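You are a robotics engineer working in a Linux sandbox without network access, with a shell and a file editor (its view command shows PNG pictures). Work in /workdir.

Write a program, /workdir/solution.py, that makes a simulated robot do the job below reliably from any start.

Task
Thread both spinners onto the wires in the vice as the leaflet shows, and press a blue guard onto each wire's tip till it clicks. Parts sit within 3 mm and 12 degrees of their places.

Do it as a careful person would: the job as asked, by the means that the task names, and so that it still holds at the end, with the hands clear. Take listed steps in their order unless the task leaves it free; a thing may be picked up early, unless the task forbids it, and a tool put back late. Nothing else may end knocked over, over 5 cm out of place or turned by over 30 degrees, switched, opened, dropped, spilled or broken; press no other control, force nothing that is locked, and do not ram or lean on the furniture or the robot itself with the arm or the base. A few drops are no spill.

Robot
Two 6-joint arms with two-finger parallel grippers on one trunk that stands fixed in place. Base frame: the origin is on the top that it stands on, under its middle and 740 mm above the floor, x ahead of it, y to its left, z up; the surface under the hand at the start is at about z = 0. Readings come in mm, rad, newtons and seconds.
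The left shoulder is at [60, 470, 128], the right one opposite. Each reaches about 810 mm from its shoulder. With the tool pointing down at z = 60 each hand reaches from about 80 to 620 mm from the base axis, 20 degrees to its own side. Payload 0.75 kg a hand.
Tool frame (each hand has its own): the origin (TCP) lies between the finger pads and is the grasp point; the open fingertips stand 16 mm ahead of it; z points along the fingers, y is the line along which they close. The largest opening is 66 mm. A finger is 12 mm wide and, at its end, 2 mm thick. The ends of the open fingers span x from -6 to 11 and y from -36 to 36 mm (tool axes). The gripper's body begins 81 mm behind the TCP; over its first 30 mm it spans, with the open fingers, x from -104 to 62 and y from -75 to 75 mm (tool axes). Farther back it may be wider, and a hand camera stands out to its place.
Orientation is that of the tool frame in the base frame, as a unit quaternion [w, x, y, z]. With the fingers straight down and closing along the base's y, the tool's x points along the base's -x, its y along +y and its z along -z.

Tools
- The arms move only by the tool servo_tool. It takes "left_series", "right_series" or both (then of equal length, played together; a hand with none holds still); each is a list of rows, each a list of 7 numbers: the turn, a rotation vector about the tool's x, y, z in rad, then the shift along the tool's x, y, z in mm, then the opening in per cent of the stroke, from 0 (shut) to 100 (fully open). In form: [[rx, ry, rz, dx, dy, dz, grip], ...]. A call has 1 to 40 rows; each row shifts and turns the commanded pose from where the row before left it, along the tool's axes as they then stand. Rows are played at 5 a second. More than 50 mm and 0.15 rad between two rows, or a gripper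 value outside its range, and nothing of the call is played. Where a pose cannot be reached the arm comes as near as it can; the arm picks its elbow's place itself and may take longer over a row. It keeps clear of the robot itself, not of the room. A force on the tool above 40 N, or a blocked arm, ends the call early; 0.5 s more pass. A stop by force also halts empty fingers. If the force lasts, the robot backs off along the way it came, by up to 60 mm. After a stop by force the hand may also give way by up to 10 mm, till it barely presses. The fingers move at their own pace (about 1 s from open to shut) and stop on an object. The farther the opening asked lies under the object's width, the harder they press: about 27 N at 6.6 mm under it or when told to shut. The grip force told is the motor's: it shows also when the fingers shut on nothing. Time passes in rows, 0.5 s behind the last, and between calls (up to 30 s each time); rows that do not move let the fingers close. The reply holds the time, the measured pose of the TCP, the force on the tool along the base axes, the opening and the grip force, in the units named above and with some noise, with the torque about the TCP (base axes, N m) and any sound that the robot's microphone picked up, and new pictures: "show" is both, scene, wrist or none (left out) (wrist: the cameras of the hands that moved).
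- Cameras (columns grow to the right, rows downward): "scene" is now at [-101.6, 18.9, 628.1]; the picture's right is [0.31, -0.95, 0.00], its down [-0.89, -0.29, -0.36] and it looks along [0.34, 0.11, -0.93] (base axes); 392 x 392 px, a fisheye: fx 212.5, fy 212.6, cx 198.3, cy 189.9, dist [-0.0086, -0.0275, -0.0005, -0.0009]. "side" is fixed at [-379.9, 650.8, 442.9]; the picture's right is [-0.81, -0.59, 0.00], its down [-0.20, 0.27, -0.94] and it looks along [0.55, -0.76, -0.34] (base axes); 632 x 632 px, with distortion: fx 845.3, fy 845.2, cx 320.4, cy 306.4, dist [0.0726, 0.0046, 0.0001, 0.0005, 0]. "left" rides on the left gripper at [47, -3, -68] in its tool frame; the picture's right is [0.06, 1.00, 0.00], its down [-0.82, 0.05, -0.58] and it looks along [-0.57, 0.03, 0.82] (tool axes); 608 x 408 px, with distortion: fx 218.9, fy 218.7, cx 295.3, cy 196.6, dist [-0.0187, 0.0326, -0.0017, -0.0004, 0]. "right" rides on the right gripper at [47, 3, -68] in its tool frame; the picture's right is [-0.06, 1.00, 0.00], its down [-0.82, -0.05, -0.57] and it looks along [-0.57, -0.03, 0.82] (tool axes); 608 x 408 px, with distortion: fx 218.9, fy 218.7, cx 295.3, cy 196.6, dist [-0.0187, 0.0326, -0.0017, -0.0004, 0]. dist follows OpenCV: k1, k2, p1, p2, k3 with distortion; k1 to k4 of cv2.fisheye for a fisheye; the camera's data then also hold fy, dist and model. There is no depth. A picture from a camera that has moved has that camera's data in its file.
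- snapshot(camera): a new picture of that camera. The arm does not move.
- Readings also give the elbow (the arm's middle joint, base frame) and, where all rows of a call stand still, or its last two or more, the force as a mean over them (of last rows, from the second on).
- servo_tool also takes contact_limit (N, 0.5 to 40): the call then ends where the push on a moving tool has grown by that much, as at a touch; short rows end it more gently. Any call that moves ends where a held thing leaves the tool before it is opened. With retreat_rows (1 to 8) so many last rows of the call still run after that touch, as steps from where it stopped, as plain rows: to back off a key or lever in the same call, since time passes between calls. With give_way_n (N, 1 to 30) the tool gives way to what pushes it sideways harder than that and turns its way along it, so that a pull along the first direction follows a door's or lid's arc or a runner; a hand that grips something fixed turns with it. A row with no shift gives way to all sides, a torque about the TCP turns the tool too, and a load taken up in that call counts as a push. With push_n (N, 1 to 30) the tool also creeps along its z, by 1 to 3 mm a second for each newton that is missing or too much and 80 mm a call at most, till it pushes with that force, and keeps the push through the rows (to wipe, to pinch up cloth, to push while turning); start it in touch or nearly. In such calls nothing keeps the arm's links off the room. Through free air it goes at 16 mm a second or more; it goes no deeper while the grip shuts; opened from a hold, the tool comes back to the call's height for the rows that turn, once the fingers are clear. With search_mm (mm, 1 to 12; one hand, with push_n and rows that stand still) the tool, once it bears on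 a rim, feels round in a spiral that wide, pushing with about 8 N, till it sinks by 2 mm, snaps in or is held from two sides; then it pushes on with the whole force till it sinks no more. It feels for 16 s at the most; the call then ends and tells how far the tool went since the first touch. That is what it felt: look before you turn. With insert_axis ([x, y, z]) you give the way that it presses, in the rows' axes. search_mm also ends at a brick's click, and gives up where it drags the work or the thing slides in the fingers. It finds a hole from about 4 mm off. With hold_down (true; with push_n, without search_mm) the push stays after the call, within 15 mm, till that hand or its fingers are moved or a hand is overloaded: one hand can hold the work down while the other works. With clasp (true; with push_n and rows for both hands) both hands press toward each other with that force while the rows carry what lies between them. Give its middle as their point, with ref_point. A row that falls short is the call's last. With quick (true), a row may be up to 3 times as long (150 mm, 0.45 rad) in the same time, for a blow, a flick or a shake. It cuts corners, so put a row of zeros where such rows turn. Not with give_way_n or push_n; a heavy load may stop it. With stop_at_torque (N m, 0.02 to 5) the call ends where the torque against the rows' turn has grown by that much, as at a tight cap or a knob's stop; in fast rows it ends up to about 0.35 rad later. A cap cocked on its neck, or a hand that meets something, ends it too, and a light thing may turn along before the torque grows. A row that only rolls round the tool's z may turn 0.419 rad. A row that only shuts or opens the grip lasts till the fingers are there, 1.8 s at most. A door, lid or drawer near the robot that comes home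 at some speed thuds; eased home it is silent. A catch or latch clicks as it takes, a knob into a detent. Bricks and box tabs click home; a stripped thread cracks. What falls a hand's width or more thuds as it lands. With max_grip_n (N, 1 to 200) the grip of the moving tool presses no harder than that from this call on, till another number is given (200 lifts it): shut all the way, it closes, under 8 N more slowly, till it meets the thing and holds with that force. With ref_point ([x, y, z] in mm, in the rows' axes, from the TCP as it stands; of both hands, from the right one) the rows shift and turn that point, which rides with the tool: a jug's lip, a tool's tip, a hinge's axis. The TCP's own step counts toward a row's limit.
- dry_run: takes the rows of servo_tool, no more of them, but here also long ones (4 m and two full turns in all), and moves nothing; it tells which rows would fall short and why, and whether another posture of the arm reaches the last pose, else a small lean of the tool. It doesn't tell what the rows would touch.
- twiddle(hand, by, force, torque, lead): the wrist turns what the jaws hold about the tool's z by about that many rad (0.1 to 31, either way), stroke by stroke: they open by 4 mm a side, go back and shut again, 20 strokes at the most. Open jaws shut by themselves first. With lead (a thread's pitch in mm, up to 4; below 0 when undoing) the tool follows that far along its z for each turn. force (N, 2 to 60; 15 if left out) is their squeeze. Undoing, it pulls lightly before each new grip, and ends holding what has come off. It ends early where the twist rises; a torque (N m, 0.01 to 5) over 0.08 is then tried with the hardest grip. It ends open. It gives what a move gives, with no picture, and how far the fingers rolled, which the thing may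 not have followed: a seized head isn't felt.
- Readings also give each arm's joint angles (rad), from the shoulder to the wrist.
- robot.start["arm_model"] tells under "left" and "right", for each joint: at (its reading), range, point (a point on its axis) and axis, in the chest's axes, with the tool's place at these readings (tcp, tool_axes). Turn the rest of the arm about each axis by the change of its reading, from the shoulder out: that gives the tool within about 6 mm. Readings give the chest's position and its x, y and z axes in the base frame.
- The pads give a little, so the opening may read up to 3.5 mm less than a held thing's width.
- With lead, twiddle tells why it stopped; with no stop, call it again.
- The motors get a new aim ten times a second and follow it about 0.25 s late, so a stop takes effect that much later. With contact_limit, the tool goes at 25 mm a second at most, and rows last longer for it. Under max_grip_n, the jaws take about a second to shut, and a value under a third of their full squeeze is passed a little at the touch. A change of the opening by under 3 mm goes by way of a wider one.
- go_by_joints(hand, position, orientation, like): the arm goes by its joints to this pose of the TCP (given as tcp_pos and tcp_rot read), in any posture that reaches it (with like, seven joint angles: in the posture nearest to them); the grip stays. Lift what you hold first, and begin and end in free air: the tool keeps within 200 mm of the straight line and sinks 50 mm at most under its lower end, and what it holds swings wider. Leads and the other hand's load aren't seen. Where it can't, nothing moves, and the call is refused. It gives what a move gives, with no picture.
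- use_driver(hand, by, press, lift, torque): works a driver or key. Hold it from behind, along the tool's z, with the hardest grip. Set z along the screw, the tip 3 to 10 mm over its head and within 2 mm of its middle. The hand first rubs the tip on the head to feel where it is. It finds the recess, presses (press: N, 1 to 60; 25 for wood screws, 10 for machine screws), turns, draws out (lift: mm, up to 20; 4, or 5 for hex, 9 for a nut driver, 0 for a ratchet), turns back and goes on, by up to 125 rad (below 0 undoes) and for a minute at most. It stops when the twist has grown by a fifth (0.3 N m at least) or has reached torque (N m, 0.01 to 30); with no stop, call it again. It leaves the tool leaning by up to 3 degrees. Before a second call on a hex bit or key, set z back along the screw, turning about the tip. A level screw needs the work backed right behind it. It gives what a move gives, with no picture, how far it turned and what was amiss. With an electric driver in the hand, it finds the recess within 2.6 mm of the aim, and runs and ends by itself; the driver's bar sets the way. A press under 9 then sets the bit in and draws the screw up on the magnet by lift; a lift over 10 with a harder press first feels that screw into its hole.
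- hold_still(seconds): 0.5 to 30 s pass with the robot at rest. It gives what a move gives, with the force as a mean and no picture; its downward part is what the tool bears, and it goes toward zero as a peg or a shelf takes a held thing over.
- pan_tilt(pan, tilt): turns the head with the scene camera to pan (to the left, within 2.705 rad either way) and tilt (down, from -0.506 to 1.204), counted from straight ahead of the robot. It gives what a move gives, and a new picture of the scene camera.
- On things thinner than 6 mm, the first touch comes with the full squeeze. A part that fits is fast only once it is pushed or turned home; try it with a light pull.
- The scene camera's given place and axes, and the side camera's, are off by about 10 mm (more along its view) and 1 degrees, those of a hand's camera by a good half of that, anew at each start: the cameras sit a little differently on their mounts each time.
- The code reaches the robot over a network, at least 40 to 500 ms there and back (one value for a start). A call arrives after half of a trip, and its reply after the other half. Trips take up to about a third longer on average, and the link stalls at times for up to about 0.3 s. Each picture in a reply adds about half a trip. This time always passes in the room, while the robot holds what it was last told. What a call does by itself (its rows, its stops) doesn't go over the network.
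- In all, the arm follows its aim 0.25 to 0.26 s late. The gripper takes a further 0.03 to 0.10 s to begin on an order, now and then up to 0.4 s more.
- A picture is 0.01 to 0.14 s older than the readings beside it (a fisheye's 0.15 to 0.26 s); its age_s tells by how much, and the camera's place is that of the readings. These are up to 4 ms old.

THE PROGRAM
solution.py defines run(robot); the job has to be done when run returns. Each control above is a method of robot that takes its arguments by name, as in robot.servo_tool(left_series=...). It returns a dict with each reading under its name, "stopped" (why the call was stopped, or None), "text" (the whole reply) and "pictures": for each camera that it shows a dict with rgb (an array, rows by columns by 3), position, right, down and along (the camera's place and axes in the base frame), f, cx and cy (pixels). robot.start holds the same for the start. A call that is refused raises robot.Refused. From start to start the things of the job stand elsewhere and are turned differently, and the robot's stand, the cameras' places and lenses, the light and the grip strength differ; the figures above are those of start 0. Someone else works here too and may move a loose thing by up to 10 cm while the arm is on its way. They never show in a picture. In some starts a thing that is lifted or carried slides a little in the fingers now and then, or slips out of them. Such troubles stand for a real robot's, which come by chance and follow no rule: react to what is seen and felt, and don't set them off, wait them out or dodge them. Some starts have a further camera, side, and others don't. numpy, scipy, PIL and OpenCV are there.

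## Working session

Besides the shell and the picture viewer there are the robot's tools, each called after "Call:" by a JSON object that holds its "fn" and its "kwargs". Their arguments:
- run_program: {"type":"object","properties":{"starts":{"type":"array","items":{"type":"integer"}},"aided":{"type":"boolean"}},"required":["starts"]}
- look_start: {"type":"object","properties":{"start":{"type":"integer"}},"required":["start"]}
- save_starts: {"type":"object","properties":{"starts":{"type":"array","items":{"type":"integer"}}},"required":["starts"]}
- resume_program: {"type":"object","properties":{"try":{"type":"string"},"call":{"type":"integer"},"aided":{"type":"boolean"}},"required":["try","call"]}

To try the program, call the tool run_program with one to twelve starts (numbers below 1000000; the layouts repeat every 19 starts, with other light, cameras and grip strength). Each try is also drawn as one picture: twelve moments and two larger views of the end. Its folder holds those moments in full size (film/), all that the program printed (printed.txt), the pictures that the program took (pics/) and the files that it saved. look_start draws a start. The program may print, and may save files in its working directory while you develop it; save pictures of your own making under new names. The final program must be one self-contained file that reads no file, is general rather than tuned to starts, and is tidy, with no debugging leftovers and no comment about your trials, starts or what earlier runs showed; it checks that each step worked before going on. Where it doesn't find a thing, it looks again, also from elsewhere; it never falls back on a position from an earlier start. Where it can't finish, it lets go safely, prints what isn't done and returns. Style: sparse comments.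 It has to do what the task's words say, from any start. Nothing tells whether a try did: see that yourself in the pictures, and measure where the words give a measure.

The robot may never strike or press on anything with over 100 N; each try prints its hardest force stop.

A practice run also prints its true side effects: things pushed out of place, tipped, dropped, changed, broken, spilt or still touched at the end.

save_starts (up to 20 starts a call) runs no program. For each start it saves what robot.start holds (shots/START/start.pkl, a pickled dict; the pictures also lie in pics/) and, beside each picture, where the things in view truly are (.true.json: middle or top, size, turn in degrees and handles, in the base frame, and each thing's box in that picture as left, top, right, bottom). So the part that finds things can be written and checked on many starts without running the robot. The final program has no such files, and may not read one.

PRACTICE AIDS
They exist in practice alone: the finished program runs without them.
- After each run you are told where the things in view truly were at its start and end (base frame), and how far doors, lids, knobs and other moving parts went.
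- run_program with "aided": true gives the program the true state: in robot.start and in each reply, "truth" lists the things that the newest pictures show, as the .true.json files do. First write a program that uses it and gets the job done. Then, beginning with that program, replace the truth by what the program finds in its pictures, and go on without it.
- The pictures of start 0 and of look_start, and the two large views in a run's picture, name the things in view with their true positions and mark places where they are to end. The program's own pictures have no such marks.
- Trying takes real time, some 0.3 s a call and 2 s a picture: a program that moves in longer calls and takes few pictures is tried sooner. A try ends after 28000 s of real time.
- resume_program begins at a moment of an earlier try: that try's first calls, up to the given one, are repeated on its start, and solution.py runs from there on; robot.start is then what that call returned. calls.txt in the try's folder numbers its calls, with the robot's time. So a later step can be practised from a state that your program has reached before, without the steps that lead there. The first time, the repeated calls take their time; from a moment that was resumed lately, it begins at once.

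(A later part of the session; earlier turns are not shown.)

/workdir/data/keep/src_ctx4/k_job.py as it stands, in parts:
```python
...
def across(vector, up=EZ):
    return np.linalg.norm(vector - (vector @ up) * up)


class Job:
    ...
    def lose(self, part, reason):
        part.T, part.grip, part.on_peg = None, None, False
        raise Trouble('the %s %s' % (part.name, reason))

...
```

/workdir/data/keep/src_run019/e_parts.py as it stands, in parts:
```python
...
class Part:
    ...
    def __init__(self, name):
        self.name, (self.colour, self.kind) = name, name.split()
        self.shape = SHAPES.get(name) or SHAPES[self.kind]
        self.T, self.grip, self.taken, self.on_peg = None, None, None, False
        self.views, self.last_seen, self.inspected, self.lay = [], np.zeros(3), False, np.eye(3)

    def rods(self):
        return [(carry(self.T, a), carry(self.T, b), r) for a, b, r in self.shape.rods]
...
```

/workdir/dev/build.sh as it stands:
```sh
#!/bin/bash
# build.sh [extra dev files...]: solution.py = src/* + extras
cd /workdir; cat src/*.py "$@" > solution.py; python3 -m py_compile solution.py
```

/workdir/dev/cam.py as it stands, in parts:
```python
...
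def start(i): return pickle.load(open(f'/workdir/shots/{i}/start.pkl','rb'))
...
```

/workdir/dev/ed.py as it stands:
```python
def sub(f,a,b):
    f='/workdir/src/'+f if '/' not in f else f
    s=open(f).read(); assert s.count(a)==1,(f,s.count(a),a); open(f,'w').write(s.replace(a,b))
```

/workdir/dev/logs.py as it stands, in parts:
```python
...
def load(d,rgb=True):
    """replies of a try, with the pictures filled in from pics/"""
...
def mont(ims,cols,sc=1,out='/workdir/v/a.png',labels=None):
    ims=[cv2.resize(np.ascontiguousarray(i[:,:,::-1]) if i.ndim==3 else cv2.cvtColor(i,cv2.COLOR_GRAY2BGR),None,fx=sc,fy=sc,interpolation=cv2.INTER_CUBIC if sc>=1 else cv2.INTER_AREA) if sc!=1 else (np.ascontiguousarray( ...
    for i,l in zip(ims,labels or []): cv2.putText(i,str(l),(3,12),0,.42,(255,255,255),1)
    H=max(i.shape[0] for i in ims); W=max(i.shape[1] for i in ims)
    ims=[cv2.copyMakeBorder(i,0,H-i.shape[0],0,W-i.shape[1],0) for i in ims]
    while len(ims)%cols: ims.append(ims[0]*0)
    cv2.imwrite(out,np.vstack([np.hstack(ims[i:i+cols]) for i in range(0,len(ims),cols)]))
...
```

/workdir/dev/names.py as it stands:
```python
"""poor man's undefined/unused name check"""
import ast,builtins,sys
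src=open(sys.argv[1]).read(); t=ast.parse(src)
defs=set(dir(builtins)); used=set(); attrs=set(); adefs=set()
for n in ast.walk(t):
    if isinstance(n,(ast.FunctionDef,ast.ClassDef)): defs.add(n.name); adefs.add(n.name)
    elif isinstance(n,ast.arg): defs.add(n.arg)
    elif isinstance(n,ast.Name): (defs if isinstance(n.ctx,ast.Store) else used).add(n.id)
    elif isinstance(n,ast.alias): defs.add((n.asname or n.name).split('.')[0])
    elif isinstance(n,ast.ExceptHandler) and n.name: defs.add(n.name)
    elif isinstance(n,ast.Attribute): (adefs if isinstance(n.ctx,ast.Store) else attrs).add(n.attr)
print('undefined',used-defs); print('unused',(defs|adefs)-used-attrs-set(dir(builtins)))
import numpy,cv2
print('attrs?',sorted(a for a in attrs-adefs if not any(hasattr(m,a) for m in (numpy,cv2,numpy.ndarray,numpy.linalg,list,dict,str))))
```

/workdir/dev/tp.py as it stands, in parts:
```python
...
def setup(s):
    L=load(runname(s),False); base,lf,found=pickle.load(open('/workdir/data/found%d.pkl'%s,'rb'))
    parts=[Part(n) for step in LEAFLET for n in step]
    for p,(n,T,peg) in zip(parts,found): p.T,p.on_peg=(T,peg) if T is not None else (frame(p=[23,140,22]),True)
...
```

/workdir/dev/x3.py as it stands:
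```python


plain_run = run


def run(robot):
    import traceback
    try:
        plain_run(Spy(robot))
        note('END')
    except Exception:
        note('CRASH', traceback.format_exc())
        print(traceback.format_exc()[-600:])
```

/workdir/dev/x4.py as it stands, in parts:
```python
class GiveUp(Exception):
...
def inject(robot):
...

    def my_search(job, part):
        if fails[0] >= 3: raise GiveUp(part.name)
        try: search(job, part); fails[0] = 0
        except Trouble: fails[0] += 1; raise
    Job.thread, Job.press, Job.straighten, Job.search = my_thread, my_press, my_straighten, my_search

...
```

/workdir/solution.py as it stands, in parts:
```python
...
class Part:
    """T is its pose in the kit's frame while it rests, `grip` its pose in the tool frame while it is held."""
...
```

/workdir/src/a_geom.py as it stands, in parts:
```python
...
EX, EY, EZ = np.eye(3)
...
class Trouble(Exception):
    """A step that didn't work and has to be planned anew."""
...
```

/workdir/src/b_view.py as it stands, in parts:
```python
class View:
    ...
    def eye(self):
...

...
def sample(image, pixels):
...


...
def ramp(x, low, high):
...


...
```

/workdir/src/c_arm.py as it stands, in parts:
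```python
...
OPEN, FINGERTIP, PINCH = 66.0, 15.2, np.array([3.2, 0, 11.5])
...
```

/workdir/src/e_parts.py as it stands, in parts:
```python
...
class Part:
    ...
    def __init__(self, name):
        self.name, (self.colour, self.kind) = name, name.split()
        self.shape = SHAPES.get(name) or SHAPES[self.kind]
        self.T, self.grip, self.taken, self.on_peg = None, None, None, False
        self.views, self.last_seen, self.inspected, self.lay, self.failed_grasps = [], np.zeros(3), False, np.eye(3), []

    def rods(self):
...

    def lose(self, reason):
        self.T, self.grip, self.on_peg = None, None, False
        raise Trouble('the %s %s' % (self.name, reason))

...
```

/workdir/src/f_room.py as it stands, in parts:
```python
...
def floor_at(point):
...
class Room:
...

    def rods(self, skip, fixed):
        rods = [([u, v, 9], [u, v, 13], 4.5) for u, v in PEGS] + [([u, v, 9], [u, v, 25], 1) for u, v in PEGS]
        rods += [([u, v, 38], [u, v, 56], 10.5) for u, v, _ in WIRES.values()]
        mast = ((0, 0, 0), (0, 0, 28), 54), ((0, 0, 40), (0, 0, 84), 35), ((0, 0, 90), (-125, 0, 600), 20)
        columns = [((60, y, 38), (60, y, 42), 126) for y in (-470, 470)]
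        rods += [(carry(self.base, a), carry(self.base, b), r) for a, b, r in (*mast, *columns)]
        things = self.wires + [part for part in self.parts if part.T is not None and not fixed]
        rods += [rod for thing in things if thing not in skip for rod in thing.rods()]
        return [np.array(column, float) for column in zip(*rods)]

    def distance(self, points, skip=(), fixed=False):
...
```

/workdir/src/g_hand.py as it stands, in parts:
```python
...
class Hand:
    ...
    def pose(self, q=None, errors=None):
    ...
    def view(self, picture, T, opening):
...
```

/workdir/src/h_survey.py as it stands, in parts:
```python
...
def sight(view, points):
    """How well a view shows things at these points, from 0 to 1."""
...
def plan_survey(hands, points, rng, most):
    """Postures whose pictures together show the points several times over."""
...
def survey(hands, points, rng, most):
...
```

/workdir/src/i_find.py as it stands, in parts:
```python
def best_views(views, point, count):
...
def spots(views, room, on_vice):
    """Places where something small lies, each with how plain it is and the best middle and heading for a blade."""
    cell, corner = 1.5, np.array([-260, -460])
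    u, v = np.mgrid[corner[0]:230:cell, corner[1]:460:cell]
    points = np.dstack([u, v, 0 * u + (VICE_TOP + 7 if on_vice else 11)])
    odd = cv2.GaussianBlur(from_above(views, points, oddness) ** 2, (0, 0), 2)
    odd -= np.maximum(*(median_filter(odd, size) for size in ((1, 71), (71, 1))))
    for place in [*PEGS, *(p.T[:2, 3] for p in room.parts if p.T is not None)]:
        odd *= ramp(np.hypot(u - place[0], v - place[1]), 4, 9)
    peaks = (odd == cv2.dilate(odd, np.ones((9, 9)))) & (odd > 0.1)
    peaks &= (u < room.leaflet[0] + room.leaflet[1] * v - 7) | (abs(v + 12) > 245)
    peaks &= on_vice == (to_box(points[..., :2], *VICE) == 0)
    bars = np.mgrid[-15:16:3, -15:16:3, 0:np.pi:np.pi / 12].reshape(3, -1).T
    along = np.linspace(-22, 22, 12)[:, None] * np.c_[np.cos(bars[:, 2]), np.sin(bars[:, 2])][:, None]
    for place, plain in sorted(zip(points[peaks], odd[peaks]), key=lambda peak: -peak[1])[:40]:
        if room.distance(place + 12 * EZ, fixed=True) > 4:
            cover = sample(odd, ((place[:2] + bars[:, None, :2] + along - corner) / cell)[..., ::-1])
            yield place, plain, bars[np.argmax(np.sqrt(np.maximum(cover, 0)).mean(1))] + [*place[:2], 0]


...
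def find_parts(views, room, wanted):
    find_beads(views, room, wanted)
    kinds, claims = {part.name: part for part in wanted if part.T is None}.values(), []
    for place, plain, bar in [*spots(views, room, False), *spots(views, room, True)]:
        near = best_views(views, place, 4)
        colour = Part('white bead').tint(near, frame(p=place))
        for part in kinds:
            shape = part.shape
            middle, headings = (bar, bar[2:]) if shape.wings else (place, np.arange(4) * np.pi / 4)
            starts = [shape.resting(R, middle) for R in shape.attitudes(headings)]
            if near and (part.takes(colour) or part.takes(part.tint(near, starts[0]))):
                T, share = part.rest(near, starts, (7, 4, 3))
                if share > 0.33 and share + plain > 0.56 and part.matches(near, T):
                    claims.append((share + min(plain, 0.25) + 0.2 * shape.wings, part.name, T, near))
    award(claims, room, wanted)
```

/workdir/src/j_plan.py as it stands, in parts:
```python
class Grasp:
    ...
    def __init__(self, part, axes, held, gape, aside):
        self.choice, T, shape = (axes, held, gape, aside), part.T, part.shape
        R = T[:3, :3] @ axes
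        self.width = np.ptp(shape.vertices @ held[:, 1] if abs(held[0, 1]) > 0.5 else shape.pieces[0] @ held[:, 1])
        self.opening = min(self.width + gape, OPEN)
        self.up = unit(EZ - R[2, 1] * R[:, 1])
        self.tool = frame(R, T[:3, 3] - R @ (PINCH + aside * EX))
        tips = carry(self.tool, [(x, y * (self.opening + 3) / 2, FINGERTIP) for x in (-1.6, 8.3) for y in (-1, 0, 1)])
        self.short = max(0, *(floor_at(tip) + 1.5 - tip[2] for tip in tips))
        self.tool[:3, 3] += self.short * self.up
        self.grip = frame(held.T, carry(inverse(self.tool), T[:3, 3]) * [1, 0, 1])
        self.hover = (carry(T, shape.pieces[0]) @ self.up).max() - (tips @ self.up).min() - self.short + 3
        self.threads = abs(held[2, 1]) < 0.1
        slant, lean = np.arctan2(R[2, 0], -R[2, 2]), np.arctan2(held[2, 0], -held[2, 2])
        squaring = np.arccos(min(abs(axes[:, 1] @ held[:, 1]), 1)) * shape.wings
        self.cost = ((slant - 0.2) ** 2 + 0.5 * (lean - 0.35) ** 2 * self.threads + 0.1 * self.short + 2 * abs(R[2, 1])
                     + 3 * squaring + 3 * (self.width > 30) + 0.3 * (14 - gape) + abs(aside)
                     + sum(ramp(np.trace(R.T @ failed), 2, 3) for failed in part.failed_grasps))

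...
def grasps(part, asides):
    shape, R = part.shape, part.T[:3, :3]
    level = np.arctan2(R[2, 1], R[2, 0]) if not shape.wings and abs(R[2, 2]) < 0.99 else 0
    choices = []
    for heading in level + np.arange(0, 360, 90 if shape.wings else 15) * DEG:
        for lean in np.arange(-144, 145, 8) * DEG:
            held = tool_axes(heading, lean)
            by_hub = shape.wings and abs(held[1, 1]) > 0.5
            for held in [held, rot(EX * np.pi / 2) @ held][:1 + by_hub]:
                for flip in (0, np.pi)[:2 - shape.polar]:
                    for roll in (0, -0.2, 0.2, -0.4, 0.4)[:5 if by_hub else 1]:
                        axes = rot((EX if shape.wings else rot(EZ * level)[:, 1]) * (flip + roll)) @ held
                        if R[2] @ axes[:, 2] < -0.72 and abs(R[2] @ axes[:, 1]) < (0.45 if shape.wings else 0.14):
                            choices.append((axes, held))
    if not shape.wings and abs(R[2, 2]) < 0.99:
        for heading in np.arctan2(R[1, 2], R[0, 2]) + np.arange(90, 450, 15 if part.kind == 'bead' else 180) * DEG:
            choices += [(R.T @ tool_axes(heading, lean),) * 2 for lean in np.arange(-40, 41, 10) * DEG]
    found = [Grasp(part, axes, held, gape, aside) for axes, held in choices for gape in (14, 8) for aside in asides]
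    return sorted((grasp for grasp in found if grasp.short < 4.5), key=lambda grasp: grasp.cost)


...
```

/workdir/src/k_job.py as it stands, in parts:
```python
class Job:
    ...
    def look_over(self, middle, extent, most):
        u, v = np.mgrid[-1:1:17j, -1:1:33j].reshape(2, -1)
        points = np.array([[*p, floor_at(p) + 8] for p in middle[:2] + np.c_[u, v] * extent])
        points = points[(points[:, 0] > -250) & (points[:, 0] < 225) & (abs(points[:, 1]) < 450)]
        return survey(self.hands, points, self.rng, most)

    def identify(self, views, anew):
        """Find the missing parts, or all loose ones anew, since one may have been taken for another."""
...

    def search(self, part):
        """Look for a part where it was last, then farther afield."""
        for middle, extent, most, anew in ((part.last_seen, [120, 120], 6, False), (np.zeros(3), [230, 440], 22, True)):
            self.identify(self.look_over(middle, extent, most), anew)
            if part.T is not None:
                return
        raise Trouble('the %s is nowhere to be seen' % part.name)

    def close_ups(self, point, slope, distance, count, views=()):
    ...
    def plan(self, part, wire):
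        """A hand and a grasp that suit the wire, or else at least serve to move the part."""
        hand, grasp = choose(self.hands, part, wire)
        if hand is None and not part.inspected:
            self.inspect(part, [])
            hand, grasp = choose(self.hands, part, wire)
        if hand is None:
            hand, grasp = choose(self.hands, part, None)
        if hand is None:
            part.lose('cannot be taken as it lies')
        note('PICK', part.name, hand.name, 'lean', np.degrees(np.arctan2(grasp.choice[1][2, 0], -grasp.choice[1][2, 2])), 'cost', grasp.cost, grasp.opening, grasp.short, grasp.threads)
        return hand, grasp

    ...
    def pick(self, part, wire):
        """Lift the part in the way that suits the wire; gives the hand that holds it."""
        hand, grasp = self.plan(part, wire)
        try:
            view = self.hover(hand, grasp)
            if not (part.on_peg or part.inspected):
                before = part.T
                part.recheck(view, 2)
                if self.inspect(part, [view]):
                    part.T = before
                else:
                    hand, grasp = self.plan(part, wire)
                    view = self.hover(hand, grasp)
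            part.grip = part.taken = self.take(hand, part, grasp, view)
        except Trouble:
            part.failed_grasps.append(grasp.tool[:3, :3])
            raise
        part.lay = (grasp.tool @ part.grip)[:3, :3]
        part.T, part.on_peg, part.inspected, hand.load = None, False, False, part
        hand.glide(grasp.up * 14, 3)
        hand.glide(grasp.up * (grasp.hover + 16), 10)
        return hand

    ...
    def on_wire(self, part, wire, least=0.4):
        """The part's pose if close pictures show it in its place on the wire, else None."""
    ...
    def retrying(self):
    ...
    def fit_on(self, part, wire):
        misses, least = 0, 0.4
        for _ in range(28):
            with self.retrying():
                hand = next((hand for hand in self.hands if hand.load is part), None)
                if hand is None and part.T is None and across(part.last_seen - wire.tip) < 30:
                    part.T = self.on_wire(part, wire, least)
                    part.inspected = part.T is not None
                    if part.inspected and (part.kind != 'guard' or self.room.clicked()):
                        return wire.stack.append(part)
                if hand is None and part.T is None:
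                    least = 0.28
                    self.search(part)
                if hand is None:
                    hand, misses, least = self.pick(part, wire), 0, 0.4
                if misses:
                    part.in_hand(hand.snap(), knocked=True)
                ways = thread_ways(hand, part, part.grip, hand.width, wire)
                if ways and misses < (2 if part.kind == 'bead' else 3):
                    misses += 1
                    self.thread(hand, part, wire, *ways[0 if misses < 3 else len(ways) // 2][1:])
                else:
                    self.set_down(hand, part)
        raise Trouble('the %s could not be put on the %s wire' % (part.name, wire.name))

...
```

```bash
cd /workdir; export OMP_NUM_THREADS=1 OPENBLAS_NUM_THREADS=1; python3 - <<'E'
import sys; sys.path.insert(0,'dev')
from ed import sub
sub('f_room.py',"columns = [((60, y, 38), (60, y, 42), 126) for y in (-470, 470)]","columns = [((x, y, 38), (60, y, 42), r) for y in (-470, 470) for x, r in ((60, 126), (-80, 65))]")
sub('i_find.py','''    cell, corner = 1.5, np.array([-260, -460])
    u, v = np.mgrid[corner[0]:230:cell, corner[1]:460:cell]
''','''    cell, corner = 1.5, room.bench()[0] - 10
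    u, v = np.mgrid[corner[0]:230:cell, corner[1]:460:cell]
''')
sub('f_room.py','''    def rods(self, skip, fixed):''','''    def bench(self):
        """Two corners of the area where parts may lie."""
        return np.array([[self.base[0, 3] - 170, -450], [225, 450]])

    def rods(self, skip, fixed):''')
f='k_job.py'
sub(f,'''        u, v = np.mgrid[-1:1:17j, -1:1:33j].reshape(2, -1)
        points = np.array([[*p, floor_at(p) + 8] for p in middle[:2] + np.c_[u, v] * extent])
        points = points[(points[:, 0] > -250) & (points[:, 0] < 225) & (abs(points[:, 1]) < 450)]
        return survey(self.hands, points, self.rng, most)
''','''        low, high = np.clip(middle[:2] + np.outer([-1, 1], extent), *self.room.bench())
        places = low + (high - low) * np.mgrid[0:1:17j, 0:1:33j].reshape(2, -1).T
        return survey(self.hands, np.array([[*p, floor_at(p) + 8] for p in places]), self.rng, most)
''')
sub(f,'''    def search(self, part):
        """Look for a part where it was last, then farther afield."""
        for middle, extent, most, anew in ((part.last_seen, [120, 120], 6, False), (np.zeros(3), [230, 440], 22, True)):
            self.identify(self.look_over(middle, extent, most), anew)
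            if part.T is not None:
                return
        raise Trouble('the %s is nowhere to be seen' % part.name)
''','''    def search(self, part, attempt):
        """Look for a part where it was last, and farther afield with each attempt."""
        extent, most = ((120, 6), (260, 16), (1000, 34))[min(attempt, 2)]
        self.identify(self.look_over(part.last_seen, [extent, extent], most), anew=attempt > 1)
        if part.T is None:
            raise Trouble('the %s is not to be seen' % part.name)
''')
sub(f,'''        misses, least = 0, 0.4
        for _ in range(28):
            with self.retrying():
                hand = next((hand for hand in self.hands if hand.load is part), None)
                if hand is None and part.T is None and across(part.last_seen - wire.tip) < 30:
                    part.T = self.on_wire(part, wire, least)
''','''        misses, searches = 0, 0
        for _ in range(30):
            with self.retrying():
                hand = next((hand for hand in self.hands if hand.load is part), None)
                if hand is None and part.T is None and across(part.last_seen - wire.tip) < 30:
                    part.T = self.on_wire(part, wire, 0.28 if searches > 1 else 0.4)
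''')
sub(f,'''                    least = 0.28
                    self.search(part)
                if hand is None:
                    hand, misses, least = self.pick(part, wire), 0, 0.4
''','''                    if searches == 7:
                        break
                    searches += 1
                    self.search(part, searches - 1)
                if hand is None:
                    hand, misses, searches = self.pick(part, wire), 0, 0
''')
sub(f,'''        if hand is None:
            part.lose('cannot be taken as it lies')''','''        if hand is None:
            part.failed_grasps = []
            part.lose('cannot be taken as it lies')''')
sub(f,"part.T, part.on_peg, part.inspected, hand.load = None, False, False, part","part.T, part.on_peg, part.inspected, part.failed_grasps, hand.load = None, False, False, [], part")
f='j_plan.py'
sub(f,'''        self.cost = ((slant''','''        self.failures = sum(ramp(np.trace(R.T @ failed), 2, 3) for failed in part.failed_grasps)
        self.cost = ((slant''')
sub(f,'''0.3 * (14 - gape) + abs(aside)
                     + sum(ramp(np.trace(R.T @ failed), 2, 3) for failed in part.failed_grasps))''','''0.3 * (14 - gape) + abs(aside) + self.failures)''')
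sub(f,"if grasp.short < 4.5)","if grasp.short < 4.5 and grasp.failures < 1.9)")
sub('/workdir/dev/x4.py','''    def my_search(job, part):
        if fails[0] >= 3: raise GiveUp(part.name)
        try: search(job, part); fails[0] = 0
        except Trouble: fails[0] += 1; raise
''','''    def my_search(job, part, attempt):
        if attempt > 4: raise GiveUp(part.name)
        search(job, part, attempt)
''')
E
grep -n "def spots" -A28 src/i_find.py; cat dev/cl.py dev/mkclaims.py | head -70
```

```text
32:def spots(views, room, on_vice):
33-    """Places where something small lies, each with how plain it is and the best middle and heading for a blade."""
34-    cell, corner = 1.5, room.bench()[0] - 10
35-    u, v = np.mgrid[corner[0]:230:cell, corner[1]:460:cell]
36-    points = np.dstack([u, v, 0 * u + (VICE_TOP + 7 if on_vice else 11)])
37-    odd = cv2.GaussianBlur(from_above(views, points, oddness) ** 2, (0, 0), 2)
38-    odd -= np.maximum(*(median_filter(odd, size) for size in ((1, 71), (71, 1))))
39-    for place in [*PEGS, *(p.T[:2, 3] for p in room.parts if p.T is not None)]:
40-        odd *= ramp(np.hypot(u - place[0], v - place[1]), 4, 9)
41-    peaks = (odd == cv2.dilate(odd, np.ones((9, 9)))) & (odd > 0.1)
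42-    peaks &= (u < room.leaflet[0] + room.leaflet[1] * v - 7) | (abs(v + 12) > 245)
43-    peaks &= on_vice == (to_box(points[..., :2], *VICE) == 0)
44-    bars = np.mgrid[-15:16:3, -15:16:3, 0:np.pi:np.pi / 12].reshape(3, -1).T
45-    along = np.linspace(-22, 22, 12)[:, None] * np.c_[np.cos(bars[:, 2]), np.sin(bars[:, 2])][:, None]
46-    for place, plain in sorted(zip(points[peaks], odd[peaks]), key=lambda peak: -peak[1])[:40]:
47-        if room.distance(place + 12 * EZ, fixed=True) > 4:
48-            cover = sample(odd, ((place[:2] + bars[:, None, :2] + along - corner) / cell)[..., ::-1])
49-            yield place, plain, bars[np.argmax(np.sqrt(np.maximum(cover, 0)).mean(1))] + [*place[:2], 0]
50-
51-
52-def award(claims, room, wanted):
53-    """Give each wanted part the best pose claimed for its name where no other part lies."""
54-    for _, name, T, views in sorted(claims, key=lambda claim: -claim[0]):
55-        part = next((p for p in wanted if p.name == name and p.T is None), None)
56-        rods = [rod for p in room.parts if p.T is not None for rod in p.rods()]
57-        if part and not (rods and to_rods(T[None, :3, 3], *map(np.array, zip(*rods)))[0] < 4):
58-            part.T, part.views, part.last_seen, part.inspected = T, views, T[:3, 3], False
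59-
60-
from dev.ti import *
C=pickle.load(open('data/claims.pkl','rb'))
for run,d in C.items():
    out=''; tr=d['truth']
    for name,T in d['found']:
        p=Part(name)
        if T is None: out+='MISSING '+name+'; '; continue
        e=err(p,T,tr)
        if e[0]>3 or e[1]>15 or e[2]>6: out+='%s e%.1f d%d y%d; '%(name,*e)
        mine=[c[0] for c in d['claims'] if c[1]==name and np.allclose(c[2],T)]
        if not mine: continue
        for c in d['claims']:
            if c[1]!=name or c[0]<mine[0]-.15 or np.linalg.norm((c[2]-T)[:3,3])<25: continue
            n2,T2=min((f for f in d['found'] if f[1] is not None),key=lambda f:np.linalg.norm((f[1]-c[2])[:3,3])); dist=np.linalg.norm((T2-c[2])[:3,3])
            if n2==name: continue
            own=[x[0] for x in d['claims'] if x[1]==n2 and np.allclose(x[2],T2)] or [9]
            if dist<(25 if 'blade' in n2 else 9):
                if own[0]-c[0]<.15: out+='[%s %.2f vs %.2f on %s %.2f] '%(name,mine[0],c[0],n2,own[0])
            else: out+='[%s %.2f vs %.2f FREE %s] '%(name,mine[0],c[0],c[2][:3,3].round())
    if out: print(run,out)
"""data/claims.pkl: all claims of the finder on data/surveys.pkl"""
from dev.tf import *
def one(run):
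    s=pickle.load(open('data/surveys.pkl','rb'))[run]; V=[mk(d) for d in s['views']]
    parts=[Part(n) for step in LEAFLET for n in step]; room=Room(s['K'],parts)
    lf=find_leaflet(V); room.leaflet=lf if lf is not None else room.leaflet
    import dev.h; claims=[]; aw=dev.h.award
    def spy(c,*a): claims[:]=c; aw(c,*a)
    dev.h.award=spy; find_parts(V,room,parts); dev.h.award=aw
    P={p.name:p for p in parts}
    return run,dict(claims=[(c[0],c[1],c[2],P[c[1]].tint(c[3],c[2])) for c in claims],found=[(p.name,p.T) for p in parts],truth=s['truth'])
if __name__=='__main__':
    from multiprocessing import Pool
    cv2.setNumThreads(1)
    pickle.dump(dict(Pool(2).imap(one,list(pickle.load(open('data/surveys.pkl','rb'))))),open('data/claims.pkl','wb'))
```

```bash
cd /workdir; export OMP_NUM_THREADS=1 OPENBLAS_NUM_THREADS=1; python3 - <<'E'
import sys; sys.path.insert(0,'dev')
from ed import sub
sub('i_find.py','''    bars = np.mgrid''','''    peaks[peaks] = room.distance(points[peaks] + 12 * EZ, fixed=True) > 4
    bars = np.mgrid''')
sub('i_find.py','''        if room.distance(place + 12 * EZ, fixed=True) > 4:
            cover = sample(odd, ((place[:2] + bars[:, None, :2] + along - corner) / cell)[..., ::-1])
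            yield place''','''        cover = sample(odd, ((place[:2] + bars[:, None, :2] + along - corner) / cell)[..., ::-1])
        yield place''')
E
cat dev/mksv.py; cat > dev/tse.py <<'E'
"""wide search planning test"""
from dev.tp import *
room,hands,parts=setup(3); 
for h in hands: h.robot.start['pictures'][h.name]['rgb']=np.zeros((408,608,3),np.uint8)
low,high=room.bench(); print(low,high); P=np.array([[*p,floor_at(p)+8] for p in low+(high-low)*np.mgrid[0:1:17j,0:1:33j].reshape(2,-1).T]); t0=time.time()
ch=plan_survey(hands,P,np.random.default_rng(0),34); print(len(ch),time.time()-t0); cov=0
for h,q in ch:
    v=h.view(h.robot.start['pictures'][h.name],h.pose(q)@h.mount,OPEN); cov=cov+sight(v,P)
print(np.minimum(cov,9).reshape(17,33).round().astype(int))
E
python3 -m dev.tse; (time python3 -m dev.mkclaims) > /tmp/mkclaims.log 2>&1; python3 -m dev.cl; cat /tmp/mkclaims.log
```

```text
"""data/surveys.pkl: for every run the survey views (light form) and the truth at that time"""
from dev.ti import *
import dev.sv as sv
def job(run):
    L,D=looks(run); K=inverse(kit0(L)); notes=open('runs/%s/notes.txt'%run).read()
    end=int(re.search(r'^(\d+) t\d+ found',notes,re.M).group(1)); cal=[int(x) for x in re.findall(r'^(\d+) t\d+ calibrated',notes,re.M)]
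    ns=[n for n in sorted(D) if n<=end]; ns=[n for n in ns if n>max(cal)] if cal else ns[6:]
    return dict(K=K,views=[{k:D[n][k] for k in('pic','T','tool','width')} for n in ns],truth=uniq(truths(L,K,0,end+1)))
def uniq(tr):
    out=[]
    for t in tr:
        if not any(o['name']==t['name'] and np.linalg.norm(o['p']-t['p'])<15 for o in out): out.append(t)
    return out
def old(s):
    run=sv.runname(s); L=load(run); S=pickle.load(open('/workdir/runs/'+run+'/views.pkl','rb')); K=inverse(kit0(L))
    rs=[r for r in L if r.get('pictures') and r['name']=='servo_tool'][-len(S):]; V=[]
    for r,(T,tool,_) in zip(rs,S):
        name=list(r['pictures'])[0]; V.append(dict(pic=r['pictures'][name],T=T,tool=tool,width=r[name+'_width']))
    return dict(K=K,views=V,truth=uniq(truths(L,K,0,len(L))))
if __name__=='__main__':
    f='data/surveys.pkl'; S=pickle.load(open(f,'rb')) if os.path.exists(f) else {sv.runname(s):old(s) for s in sv.SS}
    for d in sorted(glob.glob('runs/*/notes.txt')):
        run=d.split('/')[1]
        if int(run[:3])>=18 and run not in S and ' found ' in open(d).read() and load(run,False)[0].get('truth'): S[run]=job(run)
    pickle.dump(S,open(f,'wb')); print(len(S))
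[-390. -450.] [225. 450.]
30 0.9940273761749268
[[1 2 2 2 2 2 3 4 4 4 3 2 2 1 1 1 1 2 2 1 1 2 2 2 2 2 2 2 1 1 1 1 1]
 [2 2 3 3 3 4 4 4 4 3 3 3 2 2 2 1 1 2 1 1 1 2 2 2 3 3 3 3 2 1 2 1 1]
 [1 2 2 3 4 4 4 3 2 2 2 3 2 2 3 3 3 2 2 2 2 2 3 4 4 3 3 4 3 3 2 2 2]
 [0 1 1 2 3 4 3 3 3 2 2 2 3 3 3 3 3 3 3 2 2 1 1 3 3 3 4 4 3 3 2 2 1]
 [1 1 1 1 2 1 4 4 3 3 3 2 3 3 2 3 3 2 2 2 1 1 1 4 4 4 4 4 3 2 2 2 1]
 [2 2 2 2 3 3 2 3 3 3 4 3 3 3 2 2 2 2 1 2 3 3 3 4 5 4 4 2 2 2 2 2 1]
 [2 2 3 3 3 3 3 3 3 3 3 3 3 3 2 2 1 1 2 2 3 4 5 5 5 4 4 2 2 2 2 2 1]
 [2 2 3 2 2 2 3 3 3 3 2 2 2 3 2 2 2 2 2 2 4 4 4 4 5 4 4 2 1 2 2 2 1]
 [2 3 3 2 2 2 2 2 2 2 3 4 4 4 3 3 3 2 2 2 3 4 4 5 4 4 3 3 1 2 2 2 1]
 [2 2 2 2 2 2 2 4 3 3 3 4 3 3 3 3 3 4 4 4 3 3 4 4 5 5 4 3 1 2 2 1 1]
 [2 2 2 2 4 3 4 5 4 4 1 3 4 2 1 3 3 3 4 4 4 3 4 5 6 6 5 5 3 3 3 4 2]
 [2 2 3 4 4 4 5 5 2 2 2 3 3 3 2 2 2 3 4 4 4 4 4 4 4 5 4 5 5 4 3 4 3]
 [2 4 4 5 5 4 5 4 5 2 2 2 3 3 2 2 2 3 3 4 4 4 4 3 2 3 3 3 4 4 3 4 2]
 [3 4 4 3 4 3 3 4 3 3 4 3 3 2 2 2 2 3 4 4 4 3 3 3 3 3 2 2 3 2 3 2 1]
 [3 3 3 3 3 2 3 3 3 3 2 3 3 3 2 2 2 2 2 2 2 2 2 2 2 2 1 2 2 3 3 2 2]
 [2 3 3 2 2 3 2 3 3 2 2 2 2 3 2 2 3 2 2 2 2 2 1 2 2 2 3 3 2 3 2 2 2]
 [1 1 2 2 2 2 2 3 2 2 2 2 1 2 2 2 2 2 1 1 1 0 0 0 1 2 2 2 2 2 2 2 2]]
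Still running in the background as job /tmp/bash_jobs.1000/3de329384eb4 (pid 9445).
```

```bash
tail -n +20 /tmp/bash_jobs.1000/3de329384eb4/stdout | tail -n 25 | cut -c1-250; cat /tmp/bash_jobs.1000/3de329384eb4/stderr
```

```text
 [1 1 1 1 2 1 4 4 3 3 3 2 3 3 2 3 3 2 2 2 1 1 1 4 4 4 4 4 3 2 2 2 1]
 [2 2 2 2 3 3 2 3 3 3 4 3 3 3 2 2 2 2 1 2 3 3 3 4 5 4 4 2 2 2 2 2 1]
 [2 2 3 3 3 3 3 3 3 3 3 3 3 3 2 2 1 1 2 2 3 4 5 5 5 4 4 2 2 2 2 2 1]
 [2 2 3 2 2 2 3 3 3 3 2 2 2 3 2 2 2 2 2 2 4 4 4 4 5 4 4 2 1 2 2 2 1]
 [2 3 3 2 2 2 2 2 2 2 3 4 4 4 3 3 3 2 2 2 3 4 4 5 4 4 3 3 1 2 2 2 1]
 [2 2 2 2 2 2 2 4 3 3 3 4 3 3 3 3 3 4 4 4 3 3 4 4 5 5 4 3 1 2 2 1 1]
 [2 2 2 2 4 3 4 5 4 4 1 3 4 2 1 3 3 3 4 4 4 3 4 5 6 6 5 5 3 3 3 4 2]
 [2 2 3 4 4 4 5 5 2 2 2 3 3 3 2 2 2 3 4 4 4 4 4 4 4 5 4 5 5 4 3 4 3]
 [2 4 4 5 5 4 5 4 5 2 2 2 3 3 2 2 2 3 3 4 4 4 4 3 2 3 3 3 4 4 3 4 2]
 [3 4 4 3 4 3 3 4 3 3 4 3 3 2 2 2 2 3 4 4 4 3 3 3 3 3 2 2 3 2 3 2 1]
 [3 3 3 3 3 2 3 3 3 3 2 3 3 3 2 2 2 2 2 2 2 2 2 2 2 2 1 2 2 3 3 2 2]
 [2 3 3 2 2 3 2 3 3 2 2 2 2 3 2 2 3 2 2 2 2 2 1 2 2 2 3 3 2 3 2 2 2]
 [1 1 2 2 2 2 2 3 2 2 2 2 1 2 2 2 2 2 1 1 1 0 0 0 1 2 2 2 2 2 2 2 2]]
010_start2 [silver body 0.73 vs 0.60 FREE [ 78. 254.  14.]] [silver body 0.73 vs 0.59 FREE [ 26. 254.  14.]] 
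009_start3 silver body e10.0 d88 y0; [silver body 0.65 vs 0.65 FREE [-280.   42.    6.]] 
010_start9 silver body e6.8 d83 y0; 
010_start14 silver body e475.4 d86 y0; [silver body 0.75 vs 0.72 FREE [ 128. -166.   10.]] 
019_start68 [silver body 0.72 vs 0.62 FREE [ 22. 263.  13.]] 
019_start70 [silver body 0.72 vs 0.58 FREE [-379.  -77.    8.]] 
019_start72 [silver body 0.81 vs 0.79 FREE [-379.  -17.    8.]] 
019_start74 [silver body 0.80 vs 0.67 FREE [-277.   68.    7.]] 

real	12m17.626s
user	23m13.613s
sys	0m18.680s
```

```bash
cd /workdir; export OMP_NUM_THREADS=1 OPENBLAS_NUM_THREADS=1; cat > dev/tmp.py <<'E'
from dev.ti import *
C=pickle.load(open('data/claims.pkl','rb')); S=pickle.load(open('data/surveys.pkl','rb')); ims=[];lab=[]
for run,p in (('009_start3',(-280,42,6)),('010_start14',None),('019_start72',(-379,-17,8)),('019_start74',(-277,68,7)),('010_start2',(78,254,14)),('009_start3',None),('010_start9',None),('010_start14',(128,-166,10))):
    p=np.array(p,float) if p else [T[:3,3] for n,T in C[run]['found'] if n=='silver body'][0]
    V=best_views([mk(d) for d in S[run]['views']],p,4); print(run,p,S[run]['K'][:3,3],[round(float(sight(v,p[None])[0]),2) for v in V])
    for v in (V+V+V+V)[:4]: ims.append(aim(v,p,40,140,EX)); lab.append(run[-7:])
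mont(ims,8,labels=lab)
E
python3 -m dev.tmp
```

```text
009_start3 [-280.   42.    6.] [-220.   51.    0.] [0.46]
010_start14 [-274.04   88.2     7.16] [-220.   51.    0.] [0.48, 0.2]
019_start72 [-379.  -17.    8.] [-270.   51.    0.] [0.2]
019_start74 [-277.   68.    7.] [-220.   51.    0.] [0.55]
010_start2 [ 78. 254.  14.] [-220.   51.    0.] [1.0, 0.93, 0.92, 0.7]
009_start3 [ 95.77 -48.73  13.38] [-220.   51.    0.] [1.0, 1.0, 0.9, 0.66]
010_start9 [-128.88  -25.14    3.9 ] [-320.   51.    0.] [0.98, 0.65, 0.34]
010_start14 [ 128. -166.   10.] [-220.   51.    0.] [1.0, 1.0, 0.72, 0.29]
```

View /workdir/v/a.png

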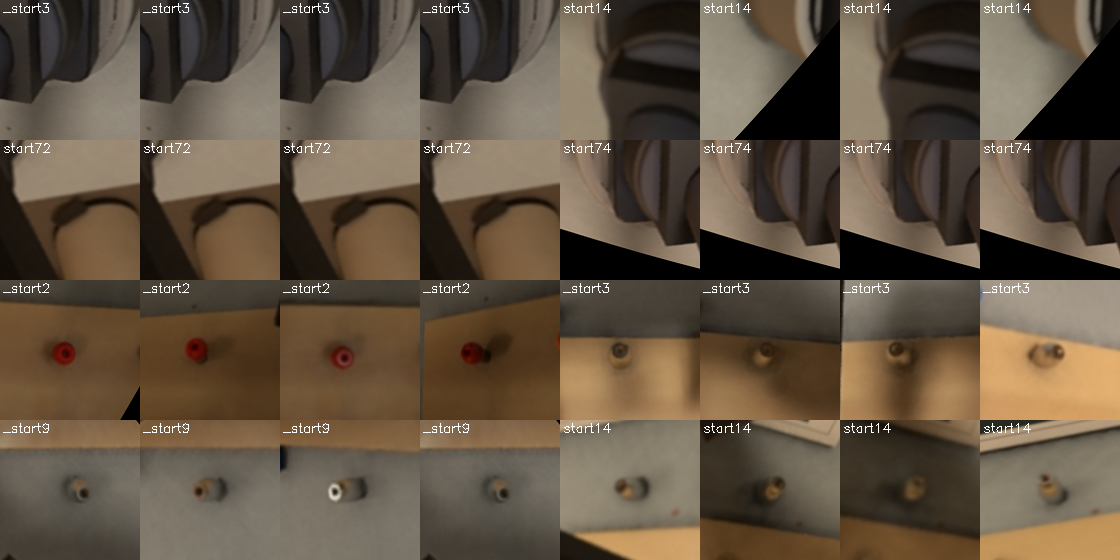

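```bash
cd /workdir; export OMP_NUM_THREADS=1 OPENBLAS_NUM_THREADS=1; python3 - <<'E'
import sys; sys.path.insert(0,'dev')
from ed import sub
sub('i_find.py','''                    claims.append((share + min(plain, 0.25) + 0.2 * shape.wings, part.name, T, near))''','''                    doubt = 0.25 * ramp(sum(sight(view, place[None])[0] for view in near), 1.5, 0.3)
                    doubt += 0.12 * sum(np.linalg.norm(T[:3, 3] - wrong) < 12 for wrong in part.not_at)
                    claims.append((share + min(plain, 0.25) + 0.2 * shape.wings - doubt, part.name, T, near))''')
sub('e_parts.py','''        self.views, self.last_seen, self.inspected, self.lay, self.failed_grasps = [], np.zeros(3), False, np.eye(3), []
''','''        self.views, self.last_seen, self.inspected, self.lay = [], np.zeros(3), False, np.eye(3)
        self.failed_grasps, self.not_at = [], []
''')
sub('e_parts.py','''    def lose(self, reason):
''','''    def lose(self, reason):
        self.not_at.append(self.T[:3, 3])
''')
E
grep -n "\.lose(" src/*.py; cat > dev/tmp.py <<'E'
from dev.ti import *
C=pickle.load(open('data/claims.pkl','rb')); S=pickle.load(open('data/surveys.pkl','rb'))
for run in C:
    V=[]
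    for d in S[run]['views']: V.append(mk(d))
    tot=[(sum(sight(v,T[None,:3,3])[0] for v in best_views(V,T[:3,3],4)),n) for n,T in C[run]['found'] if 'bead' not in n]
    print(run[-7:],'%.1f %s'%min(tot),end=' | ')
E
python3 -m dev.tmp
```

```text
src/e_parts.py:172:            self.lose('is no longer where it was')
src/k_job.py:80:            part.lose('is no longer where it was')
src/k_job.py:93:            part.lose('cannot be taken as it lies')
src/k_job.py:122:            part.lose('was not caught by the fingers')
_start0 2.0 brass blade | _start1 1.2 blue guard | _start2 2.4 blue guard | _start3 1.4 brass bell | _start4 2.2 green sleeve | _start5 0.3 blue guard | _start6 2.1 green sleeve | _start8 2.4 brass blade | _start9 1.4 blue guard | start12 2.2 silver body | start13 1.8 blue guard | start14 0.7 silver body | start16 2.1 brass body | start18 1.4 brass bell | start38 1.7 silver blade | start41 0.8 brass bell | start42 1.7 green sleeve | start44 2.0 silver blade | start46 2.0 blue guard | start47 2.4 blue guard | start51 1.9 brass bell | start52 1.7 silver body | start58 1.8 brass bell | start64 1.9 green sleeve | start67 1.9 blue guard | start68 2.2 brass body | start69 1.6 brass body | start70 1.5 brass bell | start72 2.5 green sleeve | start73 2.0 brass blade | start74 1.9 blue guard | start75 1.5 blue guard | 
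```

```bash
cd /workdir
dev/build.sh dev/spy.py dev/x3.py; python3 dev/names.py solution.py | head -2; rm -rf data/keep/src_run023; cp -r src data/keep/src_run023
```

```text
undefined set()
unused {'__init__', 'os', '_', 'time', '__getattr__'}
```

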